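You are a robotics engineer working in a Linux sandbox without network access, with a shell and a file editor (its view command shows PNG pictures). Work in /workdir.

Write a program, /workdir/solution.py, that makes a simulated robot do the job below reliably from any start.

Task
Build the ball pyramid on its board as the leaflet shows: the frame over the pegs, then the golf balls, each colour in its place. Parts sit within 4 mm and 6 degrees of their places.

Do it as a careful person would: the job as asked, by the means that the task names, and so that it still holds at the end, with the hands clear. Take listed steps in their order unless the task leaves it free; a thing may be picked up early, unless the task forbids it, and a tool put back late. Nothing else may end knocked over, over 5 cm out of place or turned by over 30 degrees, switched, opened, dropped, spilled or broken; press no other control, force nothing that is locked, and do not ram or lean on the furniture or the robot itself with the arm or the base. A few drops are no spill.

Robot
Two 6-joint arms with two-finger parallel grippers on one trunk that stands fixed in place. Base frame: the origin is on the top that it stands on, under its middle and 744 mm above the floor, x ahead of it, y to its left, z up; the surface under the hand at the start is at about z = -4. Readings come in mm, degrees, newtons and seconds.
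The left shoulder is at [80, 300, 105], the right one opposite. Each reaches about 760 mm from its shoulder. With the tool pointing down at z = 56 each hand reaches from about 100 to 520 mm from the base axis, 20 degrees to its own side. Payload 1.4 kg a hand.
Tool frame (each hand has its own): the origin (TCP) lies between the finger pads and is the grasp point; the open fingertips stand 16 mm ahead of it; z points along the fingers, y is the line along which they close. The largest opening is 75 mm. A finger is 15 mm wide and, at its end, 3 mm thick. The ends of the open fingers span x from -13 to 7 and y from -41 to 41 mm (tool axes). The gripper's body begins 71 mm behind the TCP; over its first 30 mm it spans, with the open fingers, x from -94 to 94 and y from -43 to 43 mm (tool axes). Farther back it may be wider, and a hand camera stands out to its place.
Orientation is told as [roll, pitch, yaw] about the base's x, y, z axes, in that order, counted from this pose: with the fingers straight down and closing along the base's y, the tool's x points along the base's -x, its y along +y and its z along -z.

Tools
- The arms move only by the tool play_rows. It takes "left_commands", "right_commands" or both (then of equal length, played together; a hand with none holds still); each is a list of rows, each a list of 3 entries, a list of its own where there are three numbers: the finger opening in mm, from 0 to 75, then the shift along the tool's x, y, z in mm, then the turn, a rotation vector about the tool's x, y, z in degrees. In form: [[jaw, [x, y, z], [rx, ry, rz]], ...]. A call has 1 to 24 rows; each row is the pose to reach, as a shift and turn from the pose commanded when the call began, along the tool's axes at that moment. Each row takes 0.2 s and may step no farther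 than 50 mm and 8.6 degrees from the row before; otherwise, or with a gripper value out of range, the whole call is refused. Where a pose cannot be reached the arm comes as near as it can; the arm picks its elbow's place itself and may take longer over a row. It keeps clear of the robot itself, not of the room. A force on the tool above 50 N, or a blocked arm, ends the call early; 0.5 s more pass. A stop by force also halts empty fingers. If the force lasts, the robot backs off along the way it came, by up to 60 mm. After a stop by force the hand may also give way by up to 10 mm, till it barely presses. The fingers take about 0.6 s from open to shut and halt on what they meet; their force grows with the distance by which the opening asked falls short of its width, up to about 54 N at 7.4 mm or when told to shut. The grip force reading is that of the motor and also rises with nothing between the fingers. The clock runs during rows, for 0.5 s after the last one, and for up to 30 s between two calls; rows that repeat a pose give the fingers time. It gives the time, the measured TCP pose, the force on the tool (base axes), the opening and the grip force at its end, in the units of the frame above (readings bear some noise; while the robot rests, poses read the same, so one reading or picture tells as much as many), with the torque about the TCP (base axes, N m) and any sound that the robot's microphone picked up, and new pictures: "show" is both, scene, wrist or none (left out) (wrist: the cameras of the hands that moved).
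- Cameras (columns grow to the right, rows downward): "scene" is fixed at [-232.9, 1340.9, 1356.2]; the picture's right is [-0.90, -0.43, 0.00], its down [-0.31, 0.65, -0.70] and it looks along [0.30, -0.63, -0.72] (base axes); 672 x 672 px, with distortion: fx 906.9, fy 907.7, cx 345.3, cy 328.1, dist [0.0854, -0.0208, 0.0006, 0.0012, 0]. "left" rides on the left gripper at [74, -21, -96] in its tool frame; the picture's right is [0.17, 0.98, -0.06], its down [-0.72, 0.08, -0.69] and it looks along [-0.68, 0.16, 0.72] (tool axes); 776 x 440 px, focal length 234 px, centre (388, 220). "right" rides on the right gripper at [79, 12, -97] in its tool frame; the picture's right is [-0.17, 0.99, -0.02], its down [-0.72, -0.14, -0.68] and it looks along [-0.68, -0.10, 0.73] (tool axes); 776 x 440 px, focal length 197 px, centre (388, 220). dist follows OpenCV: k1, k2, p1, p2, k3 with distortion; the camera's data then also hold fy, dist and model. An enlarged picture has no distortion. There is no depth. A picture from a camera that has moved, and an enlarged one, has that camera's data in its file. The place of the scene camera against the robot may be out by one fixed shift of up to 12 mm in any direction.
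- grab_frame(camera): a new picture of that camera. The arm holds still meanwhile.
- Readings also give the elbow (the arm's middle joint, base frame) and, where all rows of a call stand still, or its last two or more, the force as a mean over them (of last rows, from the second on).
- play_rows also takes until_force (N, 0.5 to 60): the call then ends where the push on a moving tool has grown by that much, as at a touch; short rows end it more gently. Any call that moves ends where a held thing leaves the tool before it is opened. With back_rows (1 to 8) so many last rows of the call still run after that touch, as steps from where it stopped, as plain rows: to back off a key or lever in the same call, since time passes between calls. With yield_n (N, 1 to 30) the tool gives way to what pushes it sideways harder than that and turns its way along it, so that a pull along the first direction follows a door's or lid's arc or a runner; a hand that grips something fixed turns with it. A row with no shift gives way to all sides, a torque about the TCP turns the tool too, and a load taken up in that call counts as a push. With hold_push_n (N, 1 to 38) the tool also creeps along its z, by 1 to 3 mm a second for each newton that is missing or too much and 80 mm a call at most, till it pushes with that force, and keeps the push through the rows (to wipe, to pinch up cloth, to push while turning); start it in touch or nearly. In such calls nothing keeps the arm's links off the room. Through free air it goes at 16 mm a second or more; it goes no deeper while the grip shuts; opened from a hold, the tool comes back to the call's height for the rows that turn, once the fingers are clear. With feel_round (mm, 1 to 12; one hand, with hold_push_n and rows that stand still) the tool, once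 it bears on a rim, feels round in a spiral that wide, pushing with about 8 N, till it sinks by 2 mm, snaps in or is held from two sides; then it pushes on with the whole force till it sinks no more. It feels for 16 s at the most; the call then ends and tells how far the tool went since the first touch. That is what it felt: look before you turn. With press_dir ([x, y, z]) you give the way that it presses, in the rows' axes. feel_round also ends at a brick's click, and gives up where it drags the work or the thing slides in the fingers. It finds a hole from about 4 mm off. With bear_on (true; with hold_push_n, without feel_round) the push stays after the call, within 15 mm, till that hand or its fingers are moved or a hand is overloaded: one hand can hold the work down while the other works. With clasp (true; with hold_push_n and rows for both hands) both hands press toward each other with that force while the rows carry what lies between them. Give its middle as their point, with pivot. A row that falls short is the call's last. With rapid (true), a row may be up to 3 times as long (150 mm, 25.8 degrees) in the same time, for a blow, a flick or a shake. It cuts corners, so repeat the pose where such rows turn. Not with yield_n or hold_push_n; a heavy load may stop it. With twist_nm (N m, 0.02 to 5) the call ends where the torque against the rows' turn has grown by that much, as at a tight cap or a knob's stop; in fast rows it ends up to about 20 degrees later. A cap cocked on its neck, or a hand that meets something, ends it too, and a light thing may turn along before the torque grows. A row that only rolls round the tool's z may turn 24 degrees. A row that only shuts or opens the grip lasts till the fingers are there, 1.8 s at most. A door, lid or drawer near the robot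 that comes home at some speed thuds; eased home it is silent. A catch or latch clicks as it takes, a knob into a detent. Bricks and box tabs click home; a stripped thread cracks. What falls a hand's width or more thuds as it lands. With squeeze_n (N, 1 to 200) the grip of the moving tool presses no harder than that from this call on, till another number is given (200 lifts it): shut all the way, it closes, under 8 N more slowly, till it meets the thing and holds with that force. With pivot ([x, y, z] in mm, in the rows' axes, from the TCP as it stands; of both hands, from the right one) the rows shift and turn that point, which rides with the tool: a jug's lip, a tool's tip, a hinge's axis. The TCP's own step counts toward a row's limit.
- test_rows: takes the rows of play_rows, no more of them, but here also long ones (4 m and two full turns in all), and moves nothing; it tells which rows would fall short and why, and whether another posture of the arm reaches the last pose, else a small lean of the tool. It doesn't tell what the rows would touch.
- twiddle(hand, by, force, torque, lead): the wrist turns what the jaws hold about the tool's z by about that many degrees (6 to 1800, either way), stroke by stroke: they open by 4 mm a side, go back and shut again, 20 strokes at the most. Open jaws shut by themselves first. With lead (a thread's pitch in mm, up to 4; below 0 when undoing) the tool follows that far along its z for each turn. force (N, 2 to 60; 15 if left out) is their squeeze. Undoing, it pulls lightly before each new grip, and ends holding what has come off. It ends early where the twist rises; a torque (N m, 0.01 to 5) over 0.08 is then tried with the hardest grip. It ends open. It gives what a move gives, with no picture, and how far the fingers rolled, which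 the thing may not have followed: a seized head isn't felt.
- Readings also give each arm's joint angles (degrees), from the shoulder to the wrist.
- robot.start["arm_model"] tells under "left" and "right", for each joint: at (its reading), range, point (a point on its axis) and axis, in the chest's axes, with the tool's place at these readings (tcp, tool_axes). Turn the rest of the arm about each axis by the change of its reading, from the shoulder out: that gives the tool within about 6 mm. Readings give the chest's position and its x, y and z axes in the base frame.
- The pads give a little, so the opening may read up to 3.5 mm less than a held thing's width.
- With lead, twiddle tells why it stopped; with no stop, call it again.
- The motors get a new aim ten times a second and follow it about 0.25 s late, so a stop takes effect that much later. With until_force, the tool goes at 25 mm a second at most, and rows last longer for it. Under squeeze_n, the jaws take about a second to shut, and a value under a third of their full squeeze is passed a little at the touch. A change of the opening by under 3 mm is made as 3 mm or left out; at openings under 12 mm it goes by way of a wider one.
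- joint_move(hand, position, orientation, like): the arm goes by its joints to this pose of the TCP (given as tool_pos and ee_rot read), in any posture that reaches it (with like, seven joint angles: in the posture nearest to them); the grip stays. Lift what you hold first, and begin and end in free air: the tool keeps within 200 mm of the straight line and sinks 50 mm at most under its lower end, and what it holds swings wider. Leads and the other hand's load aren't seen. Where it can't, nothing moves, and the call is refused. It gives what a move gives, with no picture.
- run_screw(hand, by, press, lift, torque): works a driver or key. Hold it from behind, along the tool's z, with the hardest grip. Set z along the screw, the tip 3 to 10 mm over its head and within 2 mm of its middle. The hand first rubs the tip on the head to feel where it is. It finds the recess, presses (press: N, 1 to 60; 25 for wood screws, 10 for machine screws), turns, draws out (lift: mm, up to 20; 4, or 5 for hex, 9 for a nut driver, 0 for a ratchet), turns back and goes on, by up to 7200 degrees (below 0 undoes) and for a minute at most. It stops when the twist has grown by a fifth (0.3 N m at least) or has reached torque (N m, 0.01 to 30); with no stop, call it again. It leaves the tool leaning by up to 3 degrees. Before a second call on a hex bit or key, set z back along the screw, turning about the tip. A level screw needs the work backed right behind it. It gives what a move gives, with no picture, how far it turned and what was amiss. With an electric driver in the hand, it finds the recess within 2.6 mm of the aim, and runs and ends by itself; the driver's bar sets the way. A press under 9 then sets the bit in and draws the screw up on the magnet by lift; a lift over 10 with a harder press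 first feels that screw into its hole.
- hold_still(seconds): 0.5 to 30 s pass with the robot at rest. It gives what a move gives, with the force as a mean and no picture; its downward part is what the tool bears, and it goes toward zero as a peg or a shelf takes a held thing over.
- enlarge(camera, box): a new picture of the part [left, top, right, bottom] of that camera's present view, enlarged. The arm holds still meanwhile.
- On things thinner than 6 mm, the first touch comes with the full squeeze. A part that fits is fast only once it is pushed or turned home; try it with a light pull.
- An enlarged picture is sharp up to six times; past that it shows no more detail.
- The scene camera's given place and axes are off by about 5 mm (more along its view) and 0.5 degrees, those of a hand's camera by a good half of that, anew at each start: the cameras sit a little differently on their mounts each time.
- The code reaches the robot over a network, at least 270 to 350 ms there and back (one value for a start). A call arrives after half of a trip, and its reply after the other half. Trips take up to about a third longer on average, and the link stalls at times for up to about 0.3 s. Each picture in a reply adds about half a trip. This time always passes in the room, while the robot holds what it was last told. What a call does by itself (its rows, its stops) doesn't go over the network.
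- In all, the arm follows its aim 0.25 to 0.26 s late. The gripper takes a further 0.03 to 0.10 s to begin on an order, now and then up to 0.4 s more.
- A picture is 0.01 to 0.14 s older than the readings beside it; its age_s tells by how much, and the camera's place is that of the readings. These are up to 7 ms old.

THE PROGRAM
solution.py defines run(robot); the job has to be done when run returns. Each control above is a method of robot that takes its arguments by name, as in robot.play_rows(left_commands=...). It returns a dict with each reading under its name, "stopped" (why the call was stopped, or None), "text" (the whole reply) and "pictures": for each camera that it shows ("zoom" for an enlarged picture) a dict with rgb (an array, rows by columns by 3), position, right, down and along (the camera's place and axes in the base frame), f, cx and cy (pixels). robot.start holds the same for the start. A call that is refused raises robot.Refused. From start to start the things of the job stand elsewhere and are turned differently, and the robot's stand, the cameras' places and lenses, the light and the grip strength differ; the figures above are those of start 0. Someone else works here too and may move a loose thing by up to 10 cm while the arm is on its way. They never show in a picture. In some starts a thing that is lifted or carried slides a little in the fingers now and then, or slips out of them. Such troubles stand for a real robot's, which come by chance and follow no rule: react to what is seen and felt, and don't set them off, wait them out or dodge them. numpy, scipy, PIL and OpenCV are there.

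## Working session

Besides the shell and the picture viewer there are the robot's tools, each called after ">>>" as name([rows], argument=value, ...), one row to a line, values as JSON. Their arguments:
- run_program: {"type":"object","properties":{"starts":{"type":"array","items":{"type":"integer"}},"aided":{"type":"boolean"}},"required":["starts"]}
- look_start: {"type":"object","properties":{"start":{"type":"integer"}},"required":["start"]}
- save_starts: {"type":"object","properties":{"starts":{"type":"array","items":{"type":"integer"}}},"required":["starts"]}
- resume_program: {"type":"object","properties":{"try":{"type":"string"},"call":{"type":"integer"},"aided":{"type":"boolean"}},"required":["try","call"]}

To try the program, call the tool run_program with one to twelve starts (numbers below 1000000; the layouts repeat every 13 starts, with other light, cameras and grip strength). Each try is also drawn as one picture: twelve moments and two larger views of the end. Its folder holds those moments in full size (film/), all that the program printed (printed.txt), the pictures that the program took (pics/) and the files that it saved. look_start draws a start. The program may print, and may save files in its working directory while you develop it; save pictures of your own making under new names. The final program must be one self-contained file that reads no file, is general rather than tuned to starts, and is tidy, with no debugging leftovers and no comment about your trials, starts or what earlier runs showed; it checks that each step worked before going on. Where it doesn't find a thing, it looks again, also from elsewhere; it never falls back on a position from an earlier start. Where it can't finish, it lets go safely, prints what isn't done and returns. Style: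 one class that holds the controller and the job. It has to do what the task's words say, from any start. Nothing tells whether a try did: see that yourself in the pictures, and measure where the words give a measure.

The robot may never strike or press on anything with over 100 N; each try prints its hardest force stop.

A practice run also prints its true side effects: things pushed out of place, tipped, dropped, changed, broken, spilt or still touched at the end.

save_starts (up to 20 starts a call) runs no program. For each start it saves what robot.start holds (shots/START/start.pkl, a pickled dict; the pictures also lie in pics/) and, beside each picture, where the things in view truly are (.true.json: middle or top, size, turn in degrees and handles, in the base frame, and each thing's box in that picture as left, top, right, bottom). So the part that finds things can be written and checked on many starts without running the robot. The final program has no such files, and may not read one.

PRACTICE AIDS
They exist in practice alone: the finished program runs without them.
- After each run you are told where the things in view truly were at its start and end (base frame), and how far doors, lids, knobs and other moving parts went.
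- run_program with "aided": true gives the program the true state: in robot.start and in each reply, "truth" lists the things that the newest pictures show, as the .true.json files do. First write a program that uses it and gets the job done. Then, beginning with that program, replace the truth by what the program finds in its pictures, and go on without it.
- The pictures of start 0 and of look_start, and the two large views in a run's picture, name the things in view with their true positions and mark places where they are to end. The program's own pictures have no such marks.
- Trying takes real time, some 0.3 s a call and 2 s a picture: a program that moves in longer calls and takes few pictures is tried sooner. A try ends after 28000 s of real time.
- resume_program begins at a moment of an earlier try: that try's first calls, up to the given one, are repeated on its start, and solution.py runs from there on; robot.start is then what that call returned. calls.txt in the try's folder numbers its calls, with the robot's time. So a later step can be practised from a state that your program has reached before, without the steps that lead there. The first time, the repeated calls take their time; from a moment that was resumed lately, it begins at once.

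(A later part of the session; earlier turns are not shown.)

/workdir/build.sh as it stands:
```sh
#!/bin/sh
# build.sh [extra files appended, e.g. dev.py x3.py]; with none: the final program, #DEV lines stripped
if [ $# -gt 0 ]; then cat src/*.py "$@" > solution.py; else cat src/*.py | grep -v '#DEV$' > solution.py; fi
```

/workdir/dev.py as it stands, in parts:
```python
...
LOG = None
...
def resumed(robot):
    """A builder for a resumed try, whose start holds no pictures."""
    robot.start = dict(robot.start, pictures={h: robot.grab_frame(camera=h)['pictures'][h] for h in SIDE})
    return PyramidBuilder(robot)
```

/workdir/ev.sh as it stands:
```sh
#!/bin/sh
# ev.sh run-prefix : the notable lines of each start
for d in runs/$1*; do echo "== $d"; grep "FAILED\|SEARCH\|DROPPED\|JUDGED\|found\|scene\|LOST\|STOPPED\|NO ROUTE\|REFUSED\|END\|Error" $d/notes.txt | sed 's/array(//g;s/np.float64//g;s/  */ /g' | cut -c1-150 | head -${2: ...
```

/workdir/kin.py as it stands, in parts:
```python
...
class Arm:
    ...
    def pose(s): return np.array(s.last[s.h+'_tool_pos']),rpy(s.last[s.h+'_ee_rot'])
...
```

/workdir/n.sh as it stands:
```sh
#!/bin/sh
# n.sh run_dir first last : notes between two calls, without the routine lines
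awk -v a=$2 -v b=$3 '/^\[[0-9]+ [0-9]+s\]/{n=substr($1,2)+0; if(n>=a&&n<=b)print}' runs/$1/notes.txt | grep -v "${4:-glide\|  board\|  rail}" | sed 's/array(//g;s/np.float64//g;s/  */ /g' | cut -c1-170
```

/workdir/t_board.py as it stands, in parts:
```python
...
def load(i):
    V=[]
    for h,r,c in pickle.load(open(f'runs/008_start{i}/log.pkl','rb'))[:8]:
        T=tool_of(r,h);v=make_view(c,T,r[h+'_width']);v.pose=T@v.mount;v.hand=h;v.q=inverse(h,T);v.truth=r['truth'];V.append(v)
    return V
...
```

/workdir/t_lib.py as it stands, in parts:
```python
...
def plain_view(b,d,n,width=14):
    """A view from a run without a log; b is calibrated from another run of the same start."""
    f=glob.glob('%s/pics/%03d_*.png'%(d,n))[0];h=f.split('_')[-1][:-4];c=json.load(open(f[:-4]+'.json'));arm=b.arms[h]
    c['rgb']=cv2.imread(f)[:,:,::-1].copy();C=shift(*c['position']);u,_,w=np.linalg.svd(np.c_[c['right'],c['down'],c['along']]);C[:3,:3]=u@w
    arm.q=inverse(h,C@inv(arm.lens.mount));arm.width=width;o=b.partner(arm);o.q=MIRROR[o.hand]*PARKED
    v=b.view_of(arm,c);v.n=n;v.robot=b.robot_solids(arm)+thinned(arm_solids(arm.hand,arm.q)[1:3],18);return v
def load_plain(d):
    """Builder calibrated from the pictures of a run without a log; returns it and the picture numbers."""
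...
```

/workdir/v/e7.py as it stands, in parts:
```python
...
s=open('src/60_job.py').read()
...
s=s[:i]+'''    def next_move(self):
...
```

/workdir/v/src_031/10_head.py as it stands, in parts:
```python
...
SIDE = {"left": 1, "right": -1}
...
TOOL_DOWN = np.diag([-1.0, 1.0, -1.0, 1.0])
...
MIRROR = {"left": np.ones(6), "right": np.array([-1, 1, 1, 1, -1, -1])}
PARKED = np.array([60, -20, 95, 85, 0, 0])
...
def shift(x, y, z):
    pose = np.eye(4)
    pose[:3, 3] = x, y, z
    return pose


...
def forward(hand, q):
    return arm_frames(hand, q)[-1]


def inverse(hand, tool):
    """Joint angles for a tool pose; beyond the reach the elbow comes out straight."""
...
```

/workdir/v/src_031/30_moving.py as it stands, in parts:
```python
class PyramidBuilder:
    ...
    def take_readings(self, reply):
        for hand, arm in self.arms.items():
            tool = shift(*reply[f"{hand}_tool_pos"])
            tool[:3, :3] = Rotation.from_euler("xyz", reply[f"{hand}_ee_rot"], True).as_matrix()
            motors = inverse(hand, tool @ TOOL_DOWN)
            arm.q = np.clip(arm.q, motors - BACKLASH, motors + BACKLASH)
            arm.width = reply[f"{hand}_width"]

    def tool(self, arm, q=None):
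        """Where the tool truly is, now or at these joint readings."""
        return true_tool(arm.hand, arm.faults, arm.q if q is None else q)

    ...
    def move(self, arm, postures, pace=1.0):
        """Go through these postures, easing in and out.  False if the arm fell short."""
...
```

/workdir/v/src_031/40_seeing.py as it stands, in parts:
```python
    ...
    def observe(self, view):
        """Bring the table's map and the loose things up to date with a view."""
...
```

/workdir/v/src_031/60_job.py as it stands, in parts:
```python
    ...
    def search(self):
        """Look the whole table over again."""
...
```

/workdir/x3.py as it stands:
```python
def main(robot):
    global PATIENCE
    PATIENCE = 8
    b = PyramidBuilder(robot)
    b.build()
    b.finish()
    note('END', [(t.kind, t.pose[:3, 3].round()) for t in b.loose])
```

View /workdir/v/anom1.png

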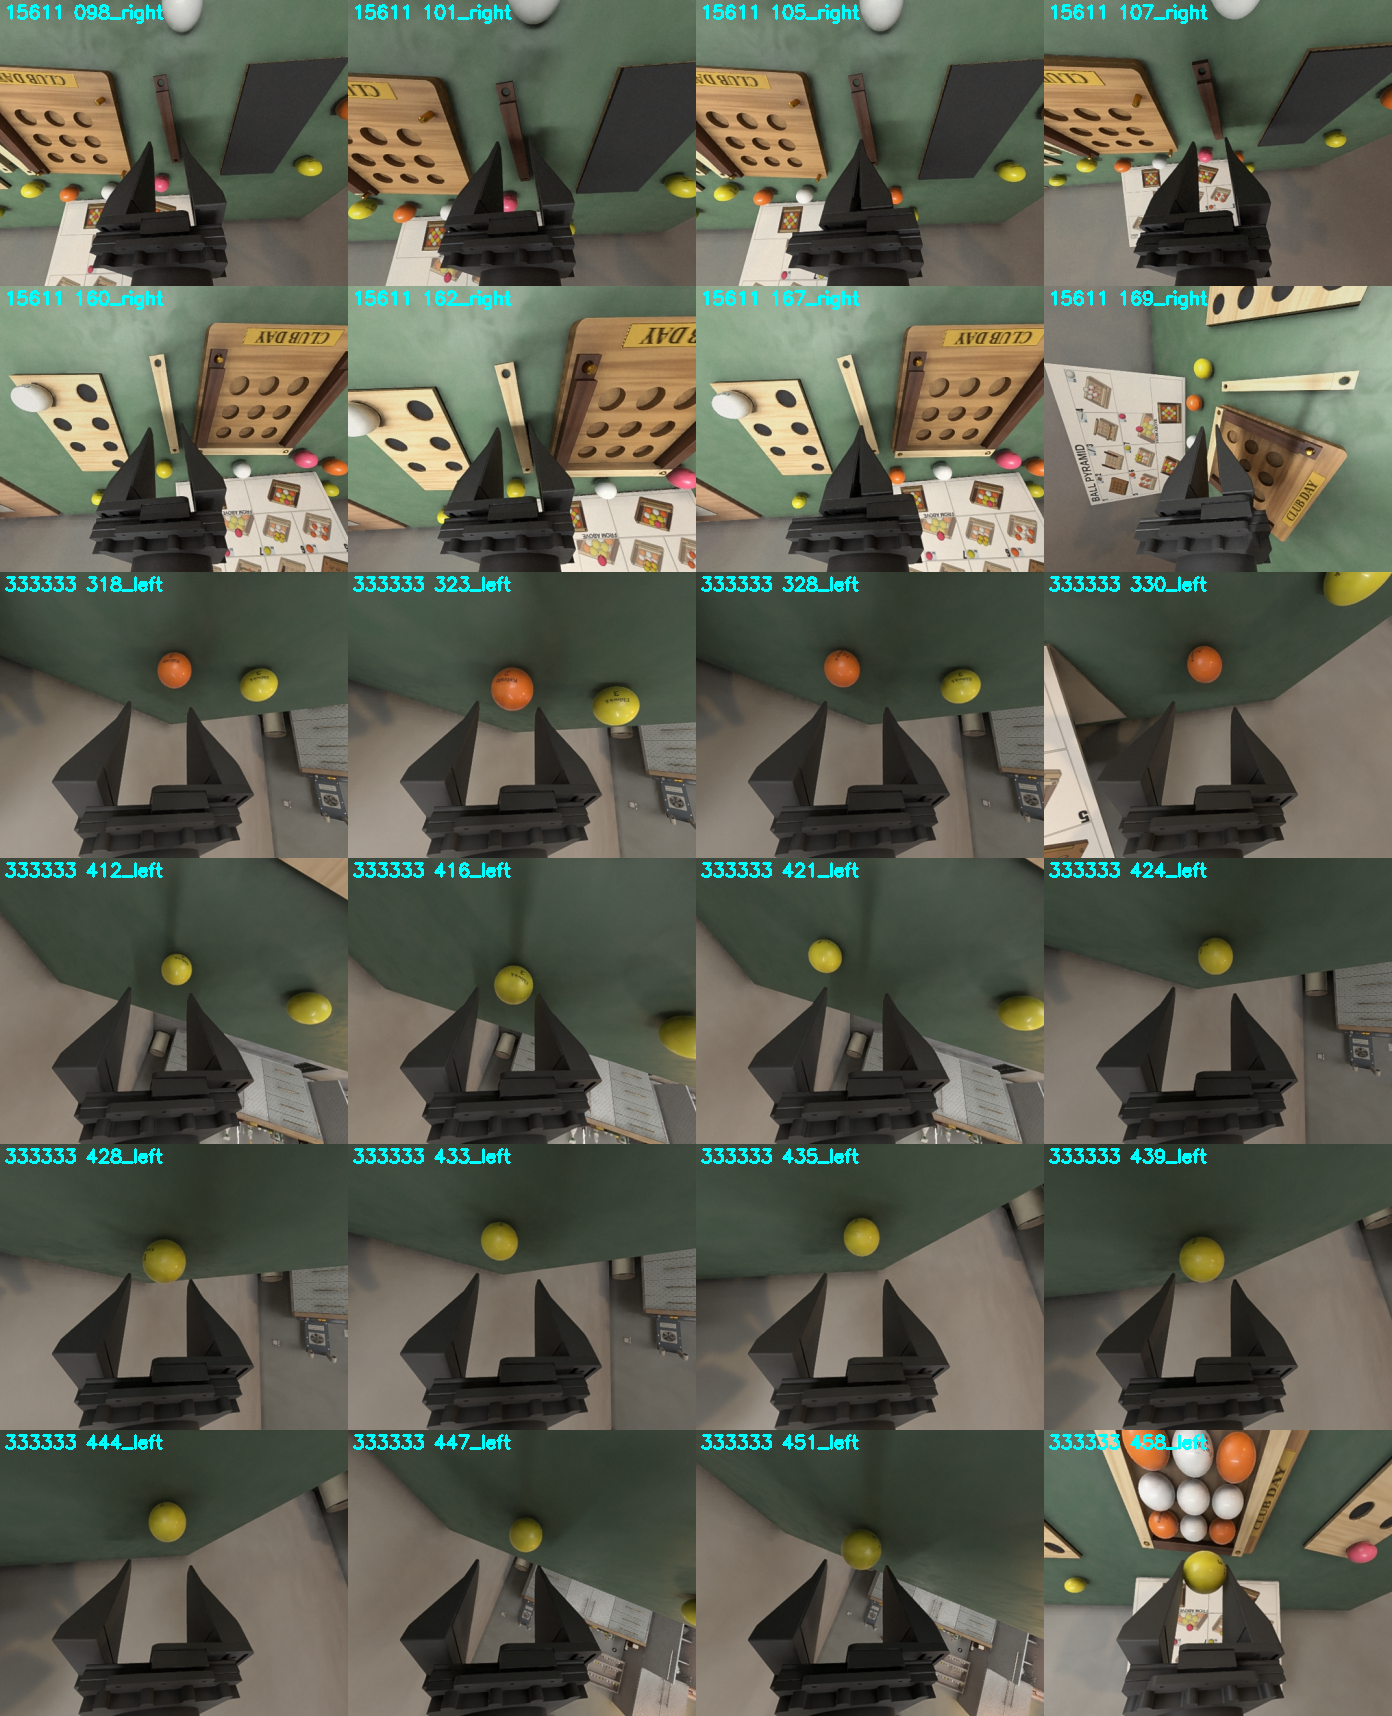

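View /workdir/v/anom.png

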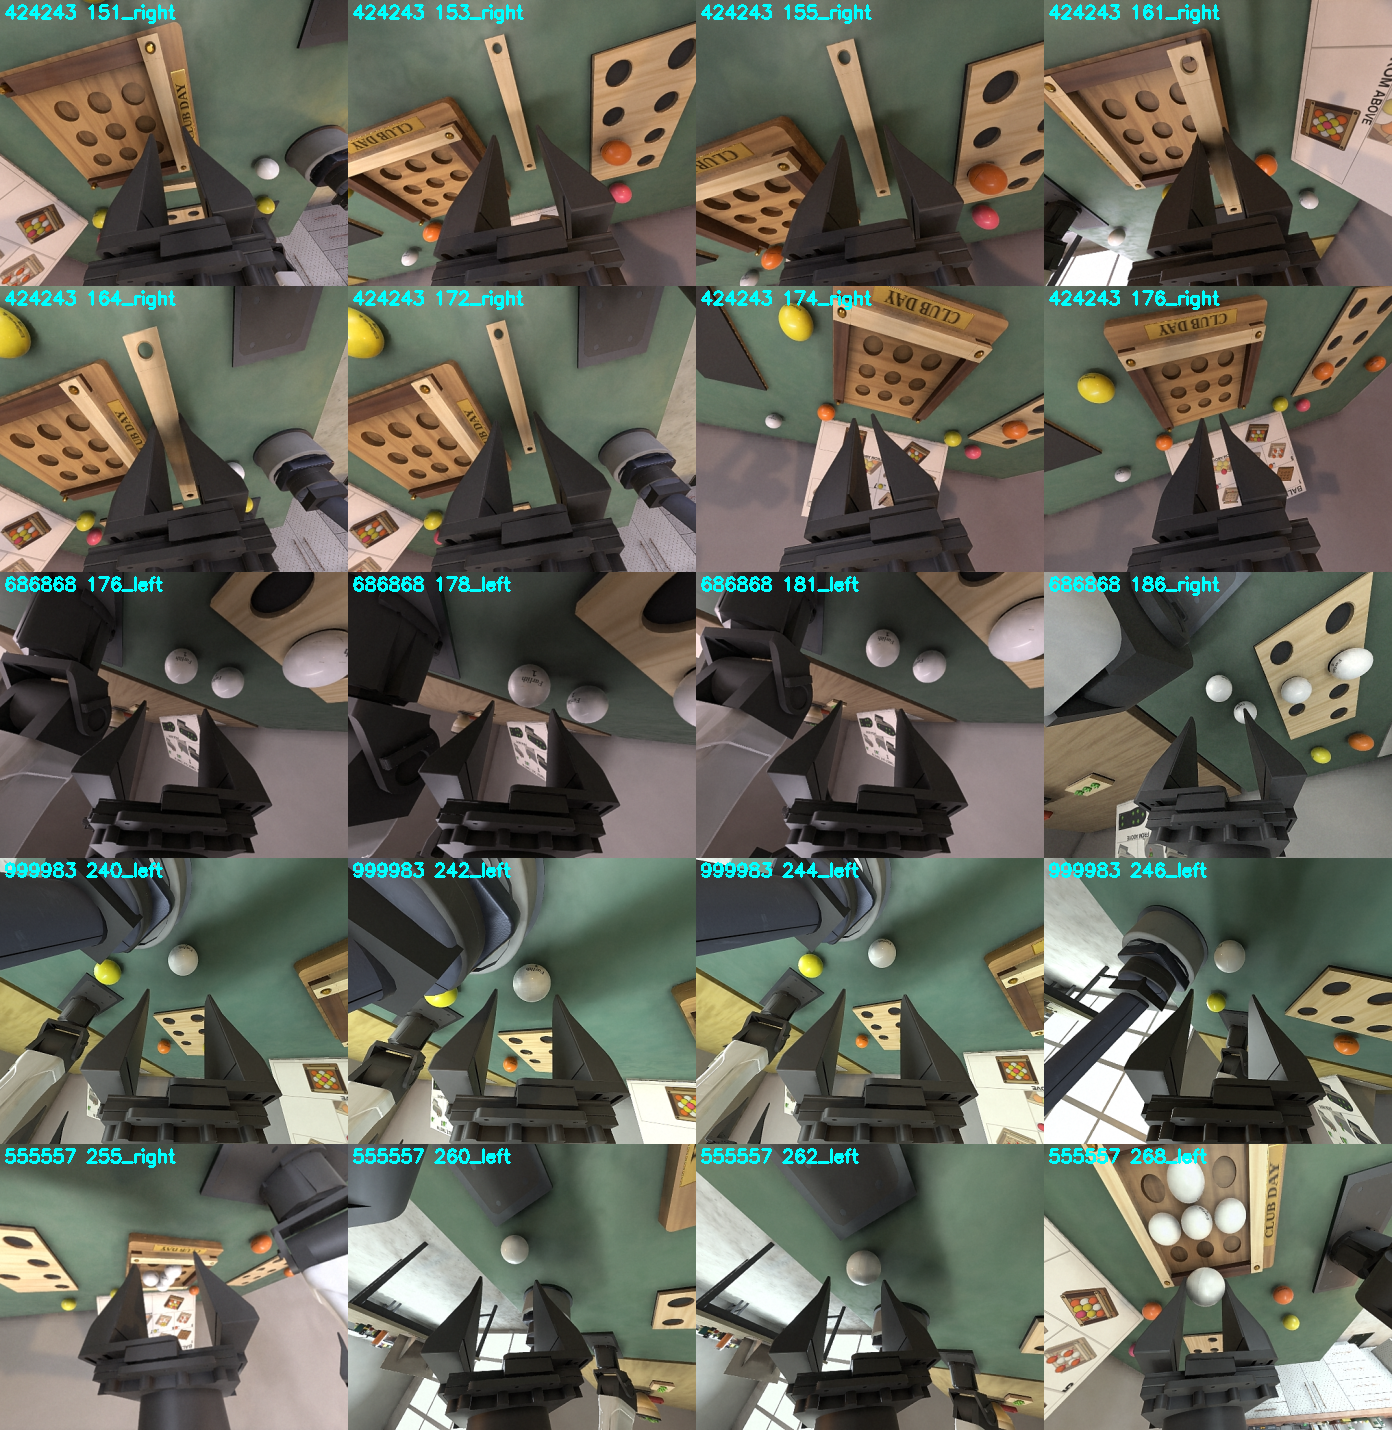

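```bash
cd /workdir; ./build.sh dev.py x3.py
```

```text
(no output)
```

>>> run_program(starts=[333333], aided=true)

```text
start 333333: the program ran to its end; ended at 1028 s after 398 calls; force stops 0; side effects: none; picture: runs/033_start333333/film.png
truly, at the start (base frame, mm): pyramid board middle [297.0, 189.0, 16.0], turned 169.0 degrees; dark rail middle [469.0, 142.0, 4.0], turned -84.0 degrees; light rail middle [345.0, 0.0, 4.0], turned 1.0 degrees; dark rail middle [311.0, -52.0, 4.0], turned 170.0 degrees; light rail middle [292.0, 371.0, 4.0], turned 160.0 degrees; orange golf ball middle [566.0, 547.0, 17.0], turned -34.0 degrees; white golf ball middle [179.0, -296.0, 17.0], turned -164.0 degrees; orange golf ball middle [494.0, 323.0, 17.0], turned 51.0 degrees; white golf ball middle [250.0, -288.0, 17.0], turned -90.0 degrees; white golf ball middle [368.0, 518.0, 22.0], turned 167.0 degrees; white golf ball middle [260.0, -199.0, 22.0], turned -177.0 degrees; orange golf ball middle [227.0, 660.0, 17.0], turned 69.0 degrees; white golf ball middle [268.0, -124.0, 22.0], turned -33.0 degrees; orange golf ball middle [520.0, -112.0, 17.0], turned 112.0 degrees; yellow golf ball middle [500.0, 639.0, 17.0], turned -20.0 degrees; yellow golf ball middle [133.0, -62.0, 17.0], turned 30.0 degrees
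truly, at the end (base frame, mm): pyramid board middle [297.0, 190.0, 16.0], turned 169.0 degrees; dark rail middle [384.0, 162.0, 25.0], turned 79.0 degrees; light rail middle [310.0, 261.0, 26.0], turned -11.0 degrees; dark rail middle [206.0, 196.0, 25.0], turned 79.0 degrees; light rail middle [279.0, 97.0, 26.0], turned 169.0 degrees; orange golf ball middle [332.0, 126.0, 33.0], turned -125.0 degrees; white golf ball middle [295.0, 179.0, 33.0], turned -66.0 degrees; orange golf ball middle [259.0, 233.0, 33.0], turned 86.0 degrees; white golf ball middle [286.0, 134.0, 33.0], turned -13.0 degrees; white golf ball middle [250.0, 188.0, 33.0], turned 115.0 degrees; white golf ball middle [340.0, 171.0, 33.0], turned -139.0 degrees; orange golf ball middle [349.0, 216.0, 33.0], turned 45.0 degrees; white golf ball middle [304.0, 224.0, 33.0], turned -3.0 degrees; orange golf ball middle [241.0, 143.0, 33.0], turned 140.0 degrees; yellow golf ball middle [322.0, 198.0, 60.0], turned -27.0 degrees; yellow golf ball middle [313.0, 152.0, 60.0], turned 56.0 degrees
The pyramid is built.
```

```bash
cd /workdir && ./ev.sh 033; python3 - <<'EOF'
import re,glob,numpy as np,pickle
for d in sorted(glob.glob('runs/033*')+glob.glob('runs/018*')):
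    G=[[float(x) for x in re.search(r'glide \[(.*?)\]',l)[1].split()] for l in open(d+'/notes.txt') if ' glide ' in l]
    n=np.linalg.norm(G,axis=1)
    print(d,len(n),np.percentile(n,[50,90,99,100]).round(1), np.round(pickle.load(open(d+'/cal.pkl','rb'))[3]['left'][:9],2))
EOF
sed -n 255,275p runs/032_start333333/calls.txt; ls runs/032_start333333/pics | grep png | sed -n 70,125p | tr '\n' ' '; grep -n "def load_plain" -A28 t_lib.py
```

```text
== runs/033_start333333
[52 160s] scene ddlloooopwwwwwyyyy [0, 0, 0, 0] scale 1.002 table -4.1 2.1
[151 405s] STOPPED None time: 405.2
[152 407s] PICK FAILED
[398 1028s] END []
runs/018_start102 96 [1.5 3.  5.1 5.6] [ 0.07 -0.08  0.55 -0.81 -0.74 -2.64  0.45  0.19  0.33]
runs/018_start79 104 [1.5 2.7 3.9 4. ] [ 0.12  0.33 -0.07  0.44 -0.24  3.54  0.53 -0.04  0.1 ]
runs/018_start80 117 [1.4 4.2 8.6 9.3] [-0.3   0.01 -0.08 -2.55  2.18  1.86  0.25  0.09  0.34]
runs/018_start81 93 [1.4 2.9 4.5 4.5] [ 0.38  0.34  0.27  4.65 -1.12 -1.13  0.34  0.15  0.34]
runs/018_start82 81 [1.1 1.8 3.1 3.3] [ 0.13 -0.02 -0.26 -0.38 -1.53 -0.75  0.56  0.    0.1 ]
runs/018_start84 94 [1.4 2.7 6.2 9.3] [-0.47 -0.12  0.54 -0.93  3.28  2.43  0.57  0.24  0.43]
runs/018_start86 95 [1.3 1.9 2.5 2.6] [ 0.27 -0.03  0.72  2.05 -2.57  1.59  0.55  0.28  0.31]
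runs/018_start88 106 [1.6 3.1 4.8 5.1] [-0.26  0.03 -0.14 -1.55  1.93 -1.54  0.34  0.08  0.29]
runs/018_start89 89 [1.4 2.5 3.9 6.2] [ 0.05  0.01  0.14 -0.35 -0.79 -2.87  0.47  0.06  0.16]
runs/033_start333333 107 [1.9 4.  7.2 7.4] [ 0.01 -0.11  0.32  0.23 -0.67  0.49  0.24  0.13  0.18]
255 635.6 s play_rows
256 637.0 s play_rows
257 638.1 s play_rows
258 640.1 s play_rows
259 641.5 s play_rows
260 643.0 s play_rows
261 644.6 s play_rows
262 646.6 s play_rows
263 653.1 s play_rows
264 654.1 s play_rows
265 656.9 s play_rows
266 658.5 s play_rows
267 660.0 s play_rows
268 661.0 s play_rows
269 663.1 s play_rows
270 664.5 s play_rows
271 666.0 s play_rows
272 667.6 s play_rows
273 669.7 s play_rows
274 670.7 s play_rows
275 689.4 s play_rows
259_left.png 263_left.png 270_left.png 273_right.png 275_right.png 280_right.png 285_right.png 289_right.png 294_left.png 298_left.png 305_left.png 310_left.png 316_left.png 318_left.png 323_left.png 328_left.png 330_left.png 335_left.png 342_left.png 346_left.png 352_left.png 356_right.png 358_right.png 363_right.png 367_right.png 371_right.png 376_left.png 380_left.png 387_left.png 391_left.png 396_left.png 400_left.png 404_left.png 410_left.png 412_left.png 416_left.png 421_left.png 424_left.png 428_left.png 433_left.png 435_left.png 439_left.png 444_left.png 447_left.png 451_left.png 458_left.png 462_left.png 468_left.png 470_left.png 475_left.png 482_left.png 486_left.png 492_left.png 495_right.png 497_right.png 503_right.png 119:def load_plain(d):
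120-    """Builder calibrated from the pictures of a run without a log; returns it and the picture numbers."""
121-    import os
122-    start={'pictures':{}}
123-    for h in SIDE:
124-        f=sorted(glob.glob(f'{d}/pics/*_{h}.png'));Ms=[]
125-        def cam(f):
126-            c=json.load(open(f[:-3]+'json'));C=shift(*c['position']);u,_,w=np.linalg.svd(np.c_[c['right'],c['down'],c['along']]);C[:3,:3]=u@w;return c,C
127-        c,C0=cam(f[0]);c['rgb']=cv2.imread(f[0])[:,:,::-1].copy()
128-        st=d.split('start')[1]
129-        if os.path.exists(f'shots/{st}/start.pkl'):
130-            start=pickle.load(open(f'shots/{st}/start.pkl','rb'));break
131-        M=inv(forward(h,MIRROR[h]*(SURVEY-12*SWING)))@cam(f[3])[1];T=C0@inv(M)@TOOL_DOWN
132-        start['pictures'][h]=c;start[h+'_tool_pos']=T[:3,3];start[h+'_ee_rot']=Rotation.from_matrix(T[:3,:3]).as_euler('xyz',True);start[h+'_width']=75
133-    b=PyramidBuilder(Record(start=start))
134-    N=sorted(int(f.split('/')[-1][:3]) for f in glob.glob(d+'/pics/*.png') if '/000_' not in f);f=d+'/cal.pkl'
135-    if not os.path.exists(f):
136-        b.board=b.thing('board',np.eye(4));F=list(filter(None,(b.search_board(plain_view(b,d,n)) for n in N[:22])))
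137-        b.board=max(F,key=lambda x:(x.support-.8)*x.shown)
138-        for x in F:
139-            if norm(twist(inv(b.board.pose)@x.pose)*[5,5,5,1,1,1])<120:b.note_board(x)
140-        print('misfit',b.calibrate());pickle.dump((b.scale,b.table,b.board.pose,{h:a.faults for h,a in b.arms.items()}),open(f,'wb'))
141-    b.scale,b.table,P,F=pickle.load(open(f,'rb'));b.board=b.thing('board',P)
142-    for h in F:b.arms[h].faults=F[h]
143-    return b,N
```

```bash
cd /workdir; grep -A9 "STEP ('orange', 'left', array(\[56\|STEP ('yellow', 'left', array(\[\(49\|50\)" runs/033_start333333/notes.txt | sed 's/array(//g;s/  */ /g' | cut -c1-150; cat > /tmp/c.py <<'EOF'
from t_lib import *
d='runs/032_start333333'
b,N=load_plain(d)
open('v/cal333333.py','w').write('CAL = '+repr((float(b.scale),float(b.table),b.board.pose.tolist(),{h:a.faults.tolist() for h,a in b.arms.items()}))+'\n')
for n in (318,323,328,330,335,412,416,421,424,428,433,435,439,444,447,451):
    v=plain_view(b,d,n); arm=b.arms['left']; T=b.tool(arm,v.q); b.loose=[]; b.top[:]=1; mt=b.map_table; b.map_table=lambda v:None; b.observe(v)
    t=min(b.loose,key=lambda t:norm(t.pose[:3,3]-T[:3,3]),default=None)
    print(n,v.q.round(1),T[:3,3].round(1),t and (t.kind,t.pose[:3,3].round(1)))
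EOF
cp /tmp/c.py t_333.py; ./py t_333.py
```

```text
[305 802s] STEP ('yellow', 'left', [501.28, 640.32, 19.44]), 0, [322.25, 196.97, 61.39]), 3.8)
[307 811s] hover yellow seen True [501.09 639.96 20.52] 0 moved [-0.2 -0.36 1.08] sup 1.00 48 truth [-1.1 -1. -3.5]
[308 814s] glide [0.22 0.13 0.33] -0.09 F [-1.6, -1.8, -0.5]
[309 815s] rise [-0.25 0.42 -0.18] sup 1.00 1.00 48
[310 816s] glide [2.63 1.16 2.08] -0.14 F [6.6, 4.2, 1.6]
[311 818s] glide [ 1.63 0.42 -0.48] -0.05 F [2.6, 1.2, 0.8]
[312 820s] width 41.6 42.7 [ 1.06 0.04 -1.77]
[315 827s] load [ 0. 0. 0. 1. -0.8 1.13] 1.00 1.00 29 [-1. 1. 0.3]
[315 827s] board [ 0.04 -0.01 0.12 -0.43 0.33 0.19] sup 0.92 763
[315 827s] way 3.3 [-20.37 -5.05 103.63 66.02 -0.11 6.04] drop 4
misfit [0.3  1.12 0.51 1.17 2.3  0.67 1.56 0.73 0.7  0.85 0.68 0.3  0.56 0.48 0.61 0.52]
318 [25.8 40.2 62.8 42.1 -0.1  7.9] [555.1 529.5  87.2] ('orange', array([567.7, 548.4,  19.1]))
323 [27.  45.1 63.6 35.9 -0.1  7.3] [565.8 548.4  48. ] ('orange', array([567.5, 548.6,  19.4]))
328 [25.2 40.6 63.4 40.6  0.   7.4] [560.1 526.9  82.4] ('orange', array([592.9, 517.5,  19.3]))
330 [ 18.9  40.9  61.8  41.9   1.5 -27. ] [576.1 500.7  89.4] ('orange', array([593., 517.,  19.]))
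335 [ 20.1  47.2  60.4  36.8   1.8 -27.9] [591.2 520.1  48.5] ('orange', array([592.4, 519.5,  19.2]))
412 [39.6 47.6 46.7 60.2 -0.8 42.5] [497.7 616.8  93.8] ('yellow', array([501.8, 638.8,  20. ]))
416 [41.  51.8 49.7 52.9 -0.9 42. ] [502.1 637.2  47.5] ('yellow', array([506.7, 643.5,  20.4]))
421 [39.6 52.5 39.8 62.1 -1.1 42.4] [508.7 624.1  85. ] ('yellow', array([576.8, 630.4,  20.4]))
424 [31.7 41.2 67.1 26.9  0.2  0.7] [558.8 605.3  80.6] ('yellow', array([577.6, 628.9,  20.4]))
428 [32.7 49.  61.7 24.1  0.6  0.1] [574.4 629.   46.2] ('yellow', array([576.4, 631.6,  19.7]))
433 [31.3 42.1 67.2 25.   0.4  0.4] [565.9 604.9  76.3] ('yellow', array([596.2, 607.6,  20.1]))
435 [ 26.9  42.   66.3  26.5   1.7 -20.2] [578.1 583.5  81.3] ('yellow', array([596.5, 607.6,  19.8]))
439 [ 28.2  50.1  60.3  23.7   1.7 -21. ] [596.2 608.4  47. ] ('yellow', array([595.1, 610.3,  20.1]))
444 [ 26.9  43.2  65.2  26.    1.3 -20.7] [584.  585.2  78.5] ('yellow', array([595.8, 608.3,  20. ]))
447 [23.1 42.2 67.7 26.8 26.2 50.1] [588.8 570.7  78.8] ('yellow', array([596.1, 607.6,  19.9]))
451 [26.2 48.4 64.8 22.1 25.2 48.3] [595.1 606.2  46.7] ('yellow', array([603.7, 618.7,  19.8]))
```

```bash
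cd /workdir && cat runs/032_start333333/pics/318_left.json; echo; ls runs/032_start333333/pics | grep png | tail -3; tail -3 runs/032_start333333/calls.txt; awk '{printf "%d:%.1f ", $1, $2-p; p=$2}' runs/032_start333333/calls.txt | tr ' ' '\n' | sed -n '262,400p' | tr '\n' ' '
```

```text
{"position": [452.7, 459.5, 125.7], "right": [-0.6769, 0.7295, -0.0983], "down": [0.1635, 0.2791, 0.9463], "along": [0.7176, 0.6245, -0.3082], "f": 205.7, "cx": 388.0, "cy": 220.0, "age_s": 0.053}
553_left.png
556_left.png
559_left.png
506 1218.0 s play_rows
507 1222.8 s play_rows
508 1226.7 s play_rows
262:2.0 263:6.5 264:1.0 265:2.8 266:1.6 267:1.5 268:1.0 269:2.1 270:1.4 271:1.5 272:1.6 273:2.1 274:1.0 275:18.7 276:1.0 277:2.6 278:1.6 279:1.4 280:1.1 281:2.0 282:1.4 283:1.5 284:2.0 285:1.0 286:20.9 287:1.0 288:2.6 289:1.6 290:1.4 291:1.1 292:2.0 293:1.4 294:1.5 295:1.6 296:2.0 297:6.4 298:1.1 299:2.7 300:1.5 301:1.4 302:1.0 303:2.1 304:1.4 305:1.5 306:2.0 307:2.0 308:1.1 309:21.1 310:4.2 311:1.1 312:2.8 313:1.1 314:2.0 315:1.6 316:2.1 317:6.5 318:1.1 319:2.5 320:1.5 321:1.4 322:1.0 323:2.3 324:1.6 325:2.0 326:1.1 327:10.4 328:3.7 329:3.2 330:1.1 331:2.7 332:1.4 333:1.4 334:1.0 335:2.1 336:1.4 337:1.5 338:1.6 339:2.2 340:6.1 341:1.1 342:6.3 343:1.5 344:1.4 345:1.1 346:1.7 347:1.4 348:1.4 349:1.0 350:1.8 351:1.4 352:1.4 353:1.1 354:1.7 355:1.4 356:1.4 357:1.1 358:2.1 359:1.4 360:1.4 361:1.7 362:2.0 363:1.1 364:8.2 365:1.0 366:2.9 367:1.6 368:1.4 369:1.0 370:2.1 371:1.4 372:1.6 373:2.1 374:1.0 375:6.9 376:1.0 377:2.5 378:1.8 379:1.4 380:1.1 381:2.1 382:1.4 383:1.6 384:2.0 385:1.0 386:6.6 387:1.0 388:2.7 389:1.6 390:1.4 391:1.1 392:2.2 393:1.4 394:1.4 395:2.1 396:1.0 397:8.2 398:1.0 399:2.6 400:1.6 
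```

```bash
cd /workdir && awk '{printf "%d:%.1f ", $1, $2-p; p=$2}' runs/032_start333333/calls.txt | tr ' ' '\n' | sed -n '52,262p' | tr '\n' ' '; echo; ls runs/032_start333333/pics | grep png | sed -n 25,70p | tr '\n' ' '; echo; ./n.sh 033_start333333 146 200 | grep "glide\|STEP\|STOP\|FAIL" | sed 's/array(//g;s/  */ /g' | cut -c1-110; python3 - <<'EOF'
import pickle
L=pickle.load(open('/workdir/runs/033_start333333/log.pkl','rb'))
print([l for l in L[151][2]['text'].split('\n') if 'reach' in l or 'command' in l])
EOF
```

```text
52:1.1 53:34.6 54:1.0 55:3.6 56:1.0 57:2.0 58:1.7 59:2.0 60:3.9 61:1.0 62:2.5 63:1.0 64:2.0 65:1.6 66:1.4 67:1.5 68:1.4 69:1.6 70:1.6 71:2.1 72:1.0 73:4.1 74:1.0 75:3.4 76:1.0 77:2.1 78:1.6 79:2.1 80:1.8 81:1.1 82:2.5 83:1.4 84:1.5 85:1.0 86:2.1 87:1.7 88:1.6 89:1.4 90:1.5 91:1.6 92:1.6 93:2.1 94:1.0 95:6.5 96:4.3 97:1.0 98:5.2 99:4.1 100:1.0 101:4.5 102:1.1 103:3.1 104:1.1 105:2.0 106:1.6 107:2.1 108:1.8 109:1.1 110:2.5 111:1.1 112:1.9 113:1.6 114:1.6 115:1.5 116:2.8 117:3.0 118:1.5 119:2.0 120:1.0 121:3.8 122:1.1 123:3.2 124:1.0 125:2.1 126:1.6 127:2.0 128:2.1 129:1.0 130:2.6 131:1.0 132:1.9 133:1.6 134:1.5 135:1.4 136:1.5 137:1.6 138:1.6 139:1.5 140:2.0 141:1.0 142:6.7 143:1.1 144:5.8 145:1.1 146:5.4 147:1.0 148:2.4 149:2.0 150:1.0 151:5.9 152:3.8 153:2.5 154:1.0 155:2.9 156:1.0 157:2.1 158:1.6 159:2.1 160:4.4 161:1.0 162:2.6 163:1.1 164:1.8 165:1.6 166:2.1 167:1.0 168:8.1 169:1.0 170:2.9 171:1.0 172:2.1 173:1.6 174:2.0 175:3.9 176:1.0 177:2.6 178:1.1 179:2.1 180:1.4 181:2.1 182:1.0 183:9.2 184:5.7 185:1.0 186:2.9 187:1.5 188:1.4 189:1.0 190:2.1 191:1.4 192:1.5 193:1.6 194:2.0 195:3.4 196:1.1 197:2.0 198:1.0 199:2.6 200:1.4 201:1.5 202:1.0 203:2.1 204:1.4 205:1.5 206:1.6 207:2.1 208:1.1 209:4.8 210:1.0 211:2.9 212:1.4 213:1.5 214:1.0 215:2.0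 216:1.4 217:1.4 218:1.7 219:2.0 220:3.3 221:1.0 222:2.5 223:1.4 224:1.4 225:1.1 226:2.1 227:1.4 228:1.4 229:1.6 230:2.1 231:1.0 232:5.6 233:3.9 234:1.0 235:2.9 236:1.1 237:2.0 238:1.7 239:2.0 240:3.4 241:1.0 242:2.7 243:1.4 244:1.4 245:1.0 246:2.1 247:1.7 248:2.0 249:1.1 250:24.8 251:3.6 252:2.5 253:1.0 254:2.9 255:1.7 256:1.4 257:1.1 258:2.0 259:1.4 260:1.5 261:1.6 262:2.0 
071_left.png 074_left.png 076_left.png 082_left.png 084_left.png 094_left.png 097_left.png 099_left.png 105_left.png 109_left.png 119_left.png 123_left.png 127_left.png 129_left.png 131_left.png 137_left.png 139_left.png 149_left.png 151_left.png 153_left.png 159_left.png 161_left.png 172_left.png 174_left.png 177_left.png 179_left.png 182_left.png 187_right.png 189_right.png 194_right.png 197_right.png 201_right.png 203_right.png 205_right.png 211_right.png 213_right.png 217_right.png 221_left.png 225_left.png 233_left.png 235_left.png 239_left.png 245_left.png 247_left.png 252_left.png 259_left.png 
[146 393s] STEP ('white', 'left', [ 178. , -295.49, 19.24]), 0, [294.55, 178.26, 33.41]), 3.4)
[151 405s] STOPPED None time: 405.2
[152 407s] PICK FAILED
[153 408s] STEP ('white', 'right', [ 179.24, -294.34, 17.99]), 0, [294.55, 178.26, 33.41]), 3.9)
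[170 447s] STEP ('white', 'right', [ 248.18, -285.29, 18.19]), 0, [286.21, 134.18, 35.11]), 2.8)
[185 482s] STEP ('white', 'left', [ 259.99, -197.7 , 21.17]), 0, [339.96, 170.55, 35.03]), 2.1)
['left hand out of reach, approached as far as the arm can: row 3 (row 3: the arm would meet the other arm; short by 10.0 mm and 0.0 degrees)']
```

```bash
cd /workdir; cat > x9.py <<'EOF'
def main(robot):
    b = resumed(robot)
    def show(what):
        for h, arm in b.arms.items():
            P = forward(h, MIRROR[h] * PARKED)
            print(what, h, 'q-PARKED', arm.q - MIRROR[h] * PARKED, 'mm', (forward(h, arm.q) - P)[:3, 3], 'width', arm.width)
    show('before')
    tool = forward('left', PARKED)
    for _ in range(2):
        t = LOG.last.get('time')
        r = robot.joint_move(hand='left', position=tool[:3, 3].tolist(), orientation=Rotation.from_matrix((tool @ TOOL_DOWN)[:3, :3]).as_euler('xyz', True).tolist(), like=robot.start['left_joint angles'])
        b.take_readings(r); show('after'); print(t, r['time'], r['stopped'], [l for l in r['text'].split('\n') if not l.startswith(('left_', 'right_', 'chest'))])
    arm = b.arms['left']; arm.aim = PARKED * 1.0
    for q in ([30, 20, 90, 60, 0, 0], [-40, 10, 100, 70, 0, 0], PARKED):
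        b.move(arm, [q]); print(q, arm.q - q, (forward('left', arm.q) - forward('left', q))[:3, 3])
EOF
./build.sh dev.py x9.py
```

```text
(no output)
```

>>> resume_program(try="032_start333333", call=250)

```text
start 333333: the program ran to its end; ended at 637 s after 7 calls; force stops 0; side effects: none; picture: runs/034_start333333/film.png
truly, at the start (base frame, mm): pyramid board middle [297.0, 189.0, 16.0], turned 169.0 degrees; dark rail middle [469.0, 142.0, 4.0], turned -84.0 degrees; light rail middle [345.0, 0.0, 4.0], turned 1.0 degrees; dark rail middle [311.0, -52.0, 4.0], turned 170.0 degrees; light rail middle [292.0, 371.0, 4.0], turned 160.0 degrees; orange golf ball middle [566.0, 547.0, 17.0], turned -34.0 degrees; white golf ball middle [179.0, -296.0, 17.0], turned -164.0 degrees; orange golf ball middle [494.0, 323.0, 17.0], turned 51.0 degrees; white golf ball middle [250.0, -288.0, 17.0], turned -90.0 degrees; white golf ball middle [368.0, 518.0, 22.0], turned 167.0 degrees; white golf ball middle [260.0, -199.0, 22.0], turned -177.0 degrees; orange golf ball middle [227.0, 660.0, 17.0], turned 69.0 degrees; white golf ball middle [268.0, -124.0, 22.0], turned -33.0 degrees; orange golf ball middle [520.0, -112.0, 17.0], turned 112.0 degrees; yellow golf ball middle [500.0, 639.0, 17.0], turned -20.0 degrees; yellow golf ball middle [133.0, -62.0, 17.0], turned 30.0 degrees
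truly, at the end (base frame, mm): pyramid board middle [298.0, 190.0, 16.0], turned 169.0 degrees; dark rail middle [385.0, 162.0, 25.0], turned -101.0 degrees; light rail middle [280.0, 97.0, 26.0], turned -11.0 degrees; light rail middle [311.0, 261.0, 26.0], turned 169.0 degrees; orange golf ball middle [566.0, 547.0, 17.0], turned -34.0 degrees; orange golf ball middle [494.0, 323.0, 17.0], turned 51.0 degrees; orange golf ball middle [227.0, 660.0, 17.0], turned 69.0 degrees; orange golf ball middle [520.0, -112.0, 17.0], turned 112.0 degrees; yellow golf ball middle [500.0, 639.0, 17.0], turned -20.0 degrees; yellow golf ball middle [318.0, 662.0, 17.0], turned 162.0 degrees; yellow golf ball middle [516.0, -203.0, 17.0], turned -10.0 degrees; pink golf ball middle [426.0, 499.0, 22.0], turned -108.0 degrees; ball holder middle [294.0, -166.0, 1.0], turned -96.0 degrees; ball holder middle [327.0, 491.0, 1.0], turned -108.0 degrees; leaflet middle [634.0, 163.0, 127.0], turned -97.0 degrees
before left q-PARKED [-2.64  0.72  1.24 -1.55  0.42  1.12] mm [10.19  0.2  -6.79] width 54.6
before right q-PARKED [ 72.65  36.16 -23.63 -21.78   2.51  -2.71] mm [306.68 265.92 -35.4 ] width 54.9
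after left q-PARKED [-0.15  0.12  0.25 -0.17  0.05 -0.09] mm [ 0.49  0.26 -1.39] width 54.6
after right q-PARKED [ 72.65  36.18 -23.66 -21.78   2.51  -2.71] mm [306.77 265.95 -35.4 ] width 54.9
None 626.1 None ['time: 626.1']
after left q-PARKED [-0.15  0.13  0.27 -0.2   0.05 -0.02] mm [ 0.59  0.31 -1.49] width 54.6
after right q-PARKED [ 72.65  36.18 -23.66 -21.78   2.51  -2.71] mm [306.77 265.95 -35.4 ] width 54.9
626.1 627.1 None ['time: 627.1']
[30, 20, 90, 60, 0, 0] [ 0.1   0.02 -0.19  0.37  0.05  0.35] [-0.84  0.06  0.73]
[-40, 10, 100, 70, 0, 0] [ 0.34  0.6  -0.22 -0.38 -0.12  0.01] [ 2.79 -0.65 -2.17]
[ 60 -20  95  85   0   0] [-0.24  0.44 -0.3   0.06  0.08 -0.1 ] [1.1  0.93 0.01]
```

```bash
cd /workdir; cat > t_drift.py <<'EOF'
from t_lib import *
for d in sorted(sum((glob.glob(a) for a in sys.argv[1:]),[])):
    L=pickle.load(open(d+'/log.pkl','rb'));out=[]
    for h in SIDE:
        seg=[[]]
        for n,(name,kw,r) in enumerate(L[1:],1):
            if h+'_commands' not in kw and kw.get('hand')!=h: continue
            if r['stopped'] or 'out of reach' in r['text']: seg.append([]); continue
            T=shift(*r[h+'_tool_pos']);T[:3,:3]=Rotation.from_euler('xyz',r[h+'_ee_rot'],True).as_matrix()
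            e=inverse(h,T@TOOL_DOWN)-MIRROR[h]*PARKED
            if abs(e).max()<6: seg[-1].append(e)
        out.append(h[0]+': '+' | '.join(str(np.round(s[-1],1)) if s else '-' for s in seg))
    print(d[5:],*out)
EOF
./py t_drift.py 'runs/018*' 'runs/033*' 'runs/030*' | sed 's/  */ /g'
```

```text
018_start102 l: [-0. 0.1 -0. -0.2 -0.4 -0.7] r: [ 0.4 0.4 -0.4 0. -0.4 0.3]
018_start79 l: [ 0. -0.1 0.3 -0.4 -0.4 -0.5] r: [-0.1 0.5 -0.4 -0. 0.2 0.6]
018_start80 l: [-0.1 0.2 -0.2 0.1 0.1 -0.3] r: [ 0.7 0.6 -0.4 -0.3 0.1 0.2] | [-1.1 -0.5 0.2 -0.1 0.7 1.4]
018_start81 l: [ 0.1 0.2 -0.3 0.5 0.1 -0.2] | [-0.2 -0.4 0.8 -0.6 0.2 -0.3] r: [ 0.4 0.7 -0.9 -0.2 0.1 0.1]
018_start82 l: [-0.1 0.4 -0.4 0.1 -0. -0.4] r: [ 0.3 -0.2 0.7 -0.5 0. 0.3]
018_start84 l: [-0.7 -0.1 0.2 -0.4 0.1 0.7] r: [ 0. 0. 0.6 -0.6 0.4 0.4]
018_start86 l: [-0.7 0.1 0.1 -0.4 -0.1 0.1] r: [ 0.4 0.2 -0.3 -0.1 -0.3 -0.1]
018_start88 l: [-0.5 0.1 -0.1 -0.4 0.3 -0.3] r: [-0.1 0. 0.3 -0.3 0.2 0.4]
018_start89 l: [-0.2 0.4 -0.1 -0.4 -0.4 -0.6] r: [ 0.2 0.4 -0.3 -0. 0. 0.3]
030_start2041 l: [-0. -0. -0.2 0.1 -0. -0.3] r: [ 0.9 0.1 0.3 -0.2 -0.1 -0.5]
030_start53 l: [-0.2 0.3 1. -1. 0. 0.1] r: [ 0.2 0.3 0.1 -0.3 -0.2 -0.1] | [-0.1 0.1 -0.3 -0.1 0.3 0.1]
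030_start57 l: [ 0.3 0.1 -0.2 0.1 0.4 -0.2] | [-2.6 0.4 -0.9 1. 2.1 1.8] r: [ 0.5 0. 0.1 0. 0.1 -0.4]
030_start59 l: [-0.3 0. 0.2 -0.3 0.1 -0.4] r: [ 0.1 0.6 -0.1 -0.1 -0.2 -0. ]
030_start62 l: [-0.5 0.6 -0.4 -0.1 0.2 -0.3] r: [ 0.4 0.7 -0.9 0.2 0. -0.2]
030_start63 l: [-0.4 0.3 -0.2 -0.3 0.1 0.2] r: [ 0.3 0.3 -0.5 -0. -0. 0.4]
030_start69 l: [-0.2 0.2 0.1 -0.4 -0.2 -0.4] r: [ 0.1 0.6 -1. 0.4 0.2 -0.2]
030_start80 l: [-0.5 -0.1 -0. -0.1 0.2 0.3] r: [-0.1 0.2 -0.1 -0.1 0.7 0.2]
030_start81 l: [-0.2 0.2 -0.2 -0.1 0. -0.5] r: [ 0.6 -0.1 0. 0.2 0.1 -0.7]
030_start84 l: [-0.1 0.2 -0.1 -0.4 -0.5 -0.2] r: [ 0.1 0.6 -0.4 0.3 -0.3 0.1]
033_start333333 l: [ 0.2 0.1 -0.1 -0. 0.1 -0.5] | [-1.4 0.2 0.3 -0.5 0.8 0.4] r: [ 0.7 0.3 0.3 -0.7 0. -0.2]
```

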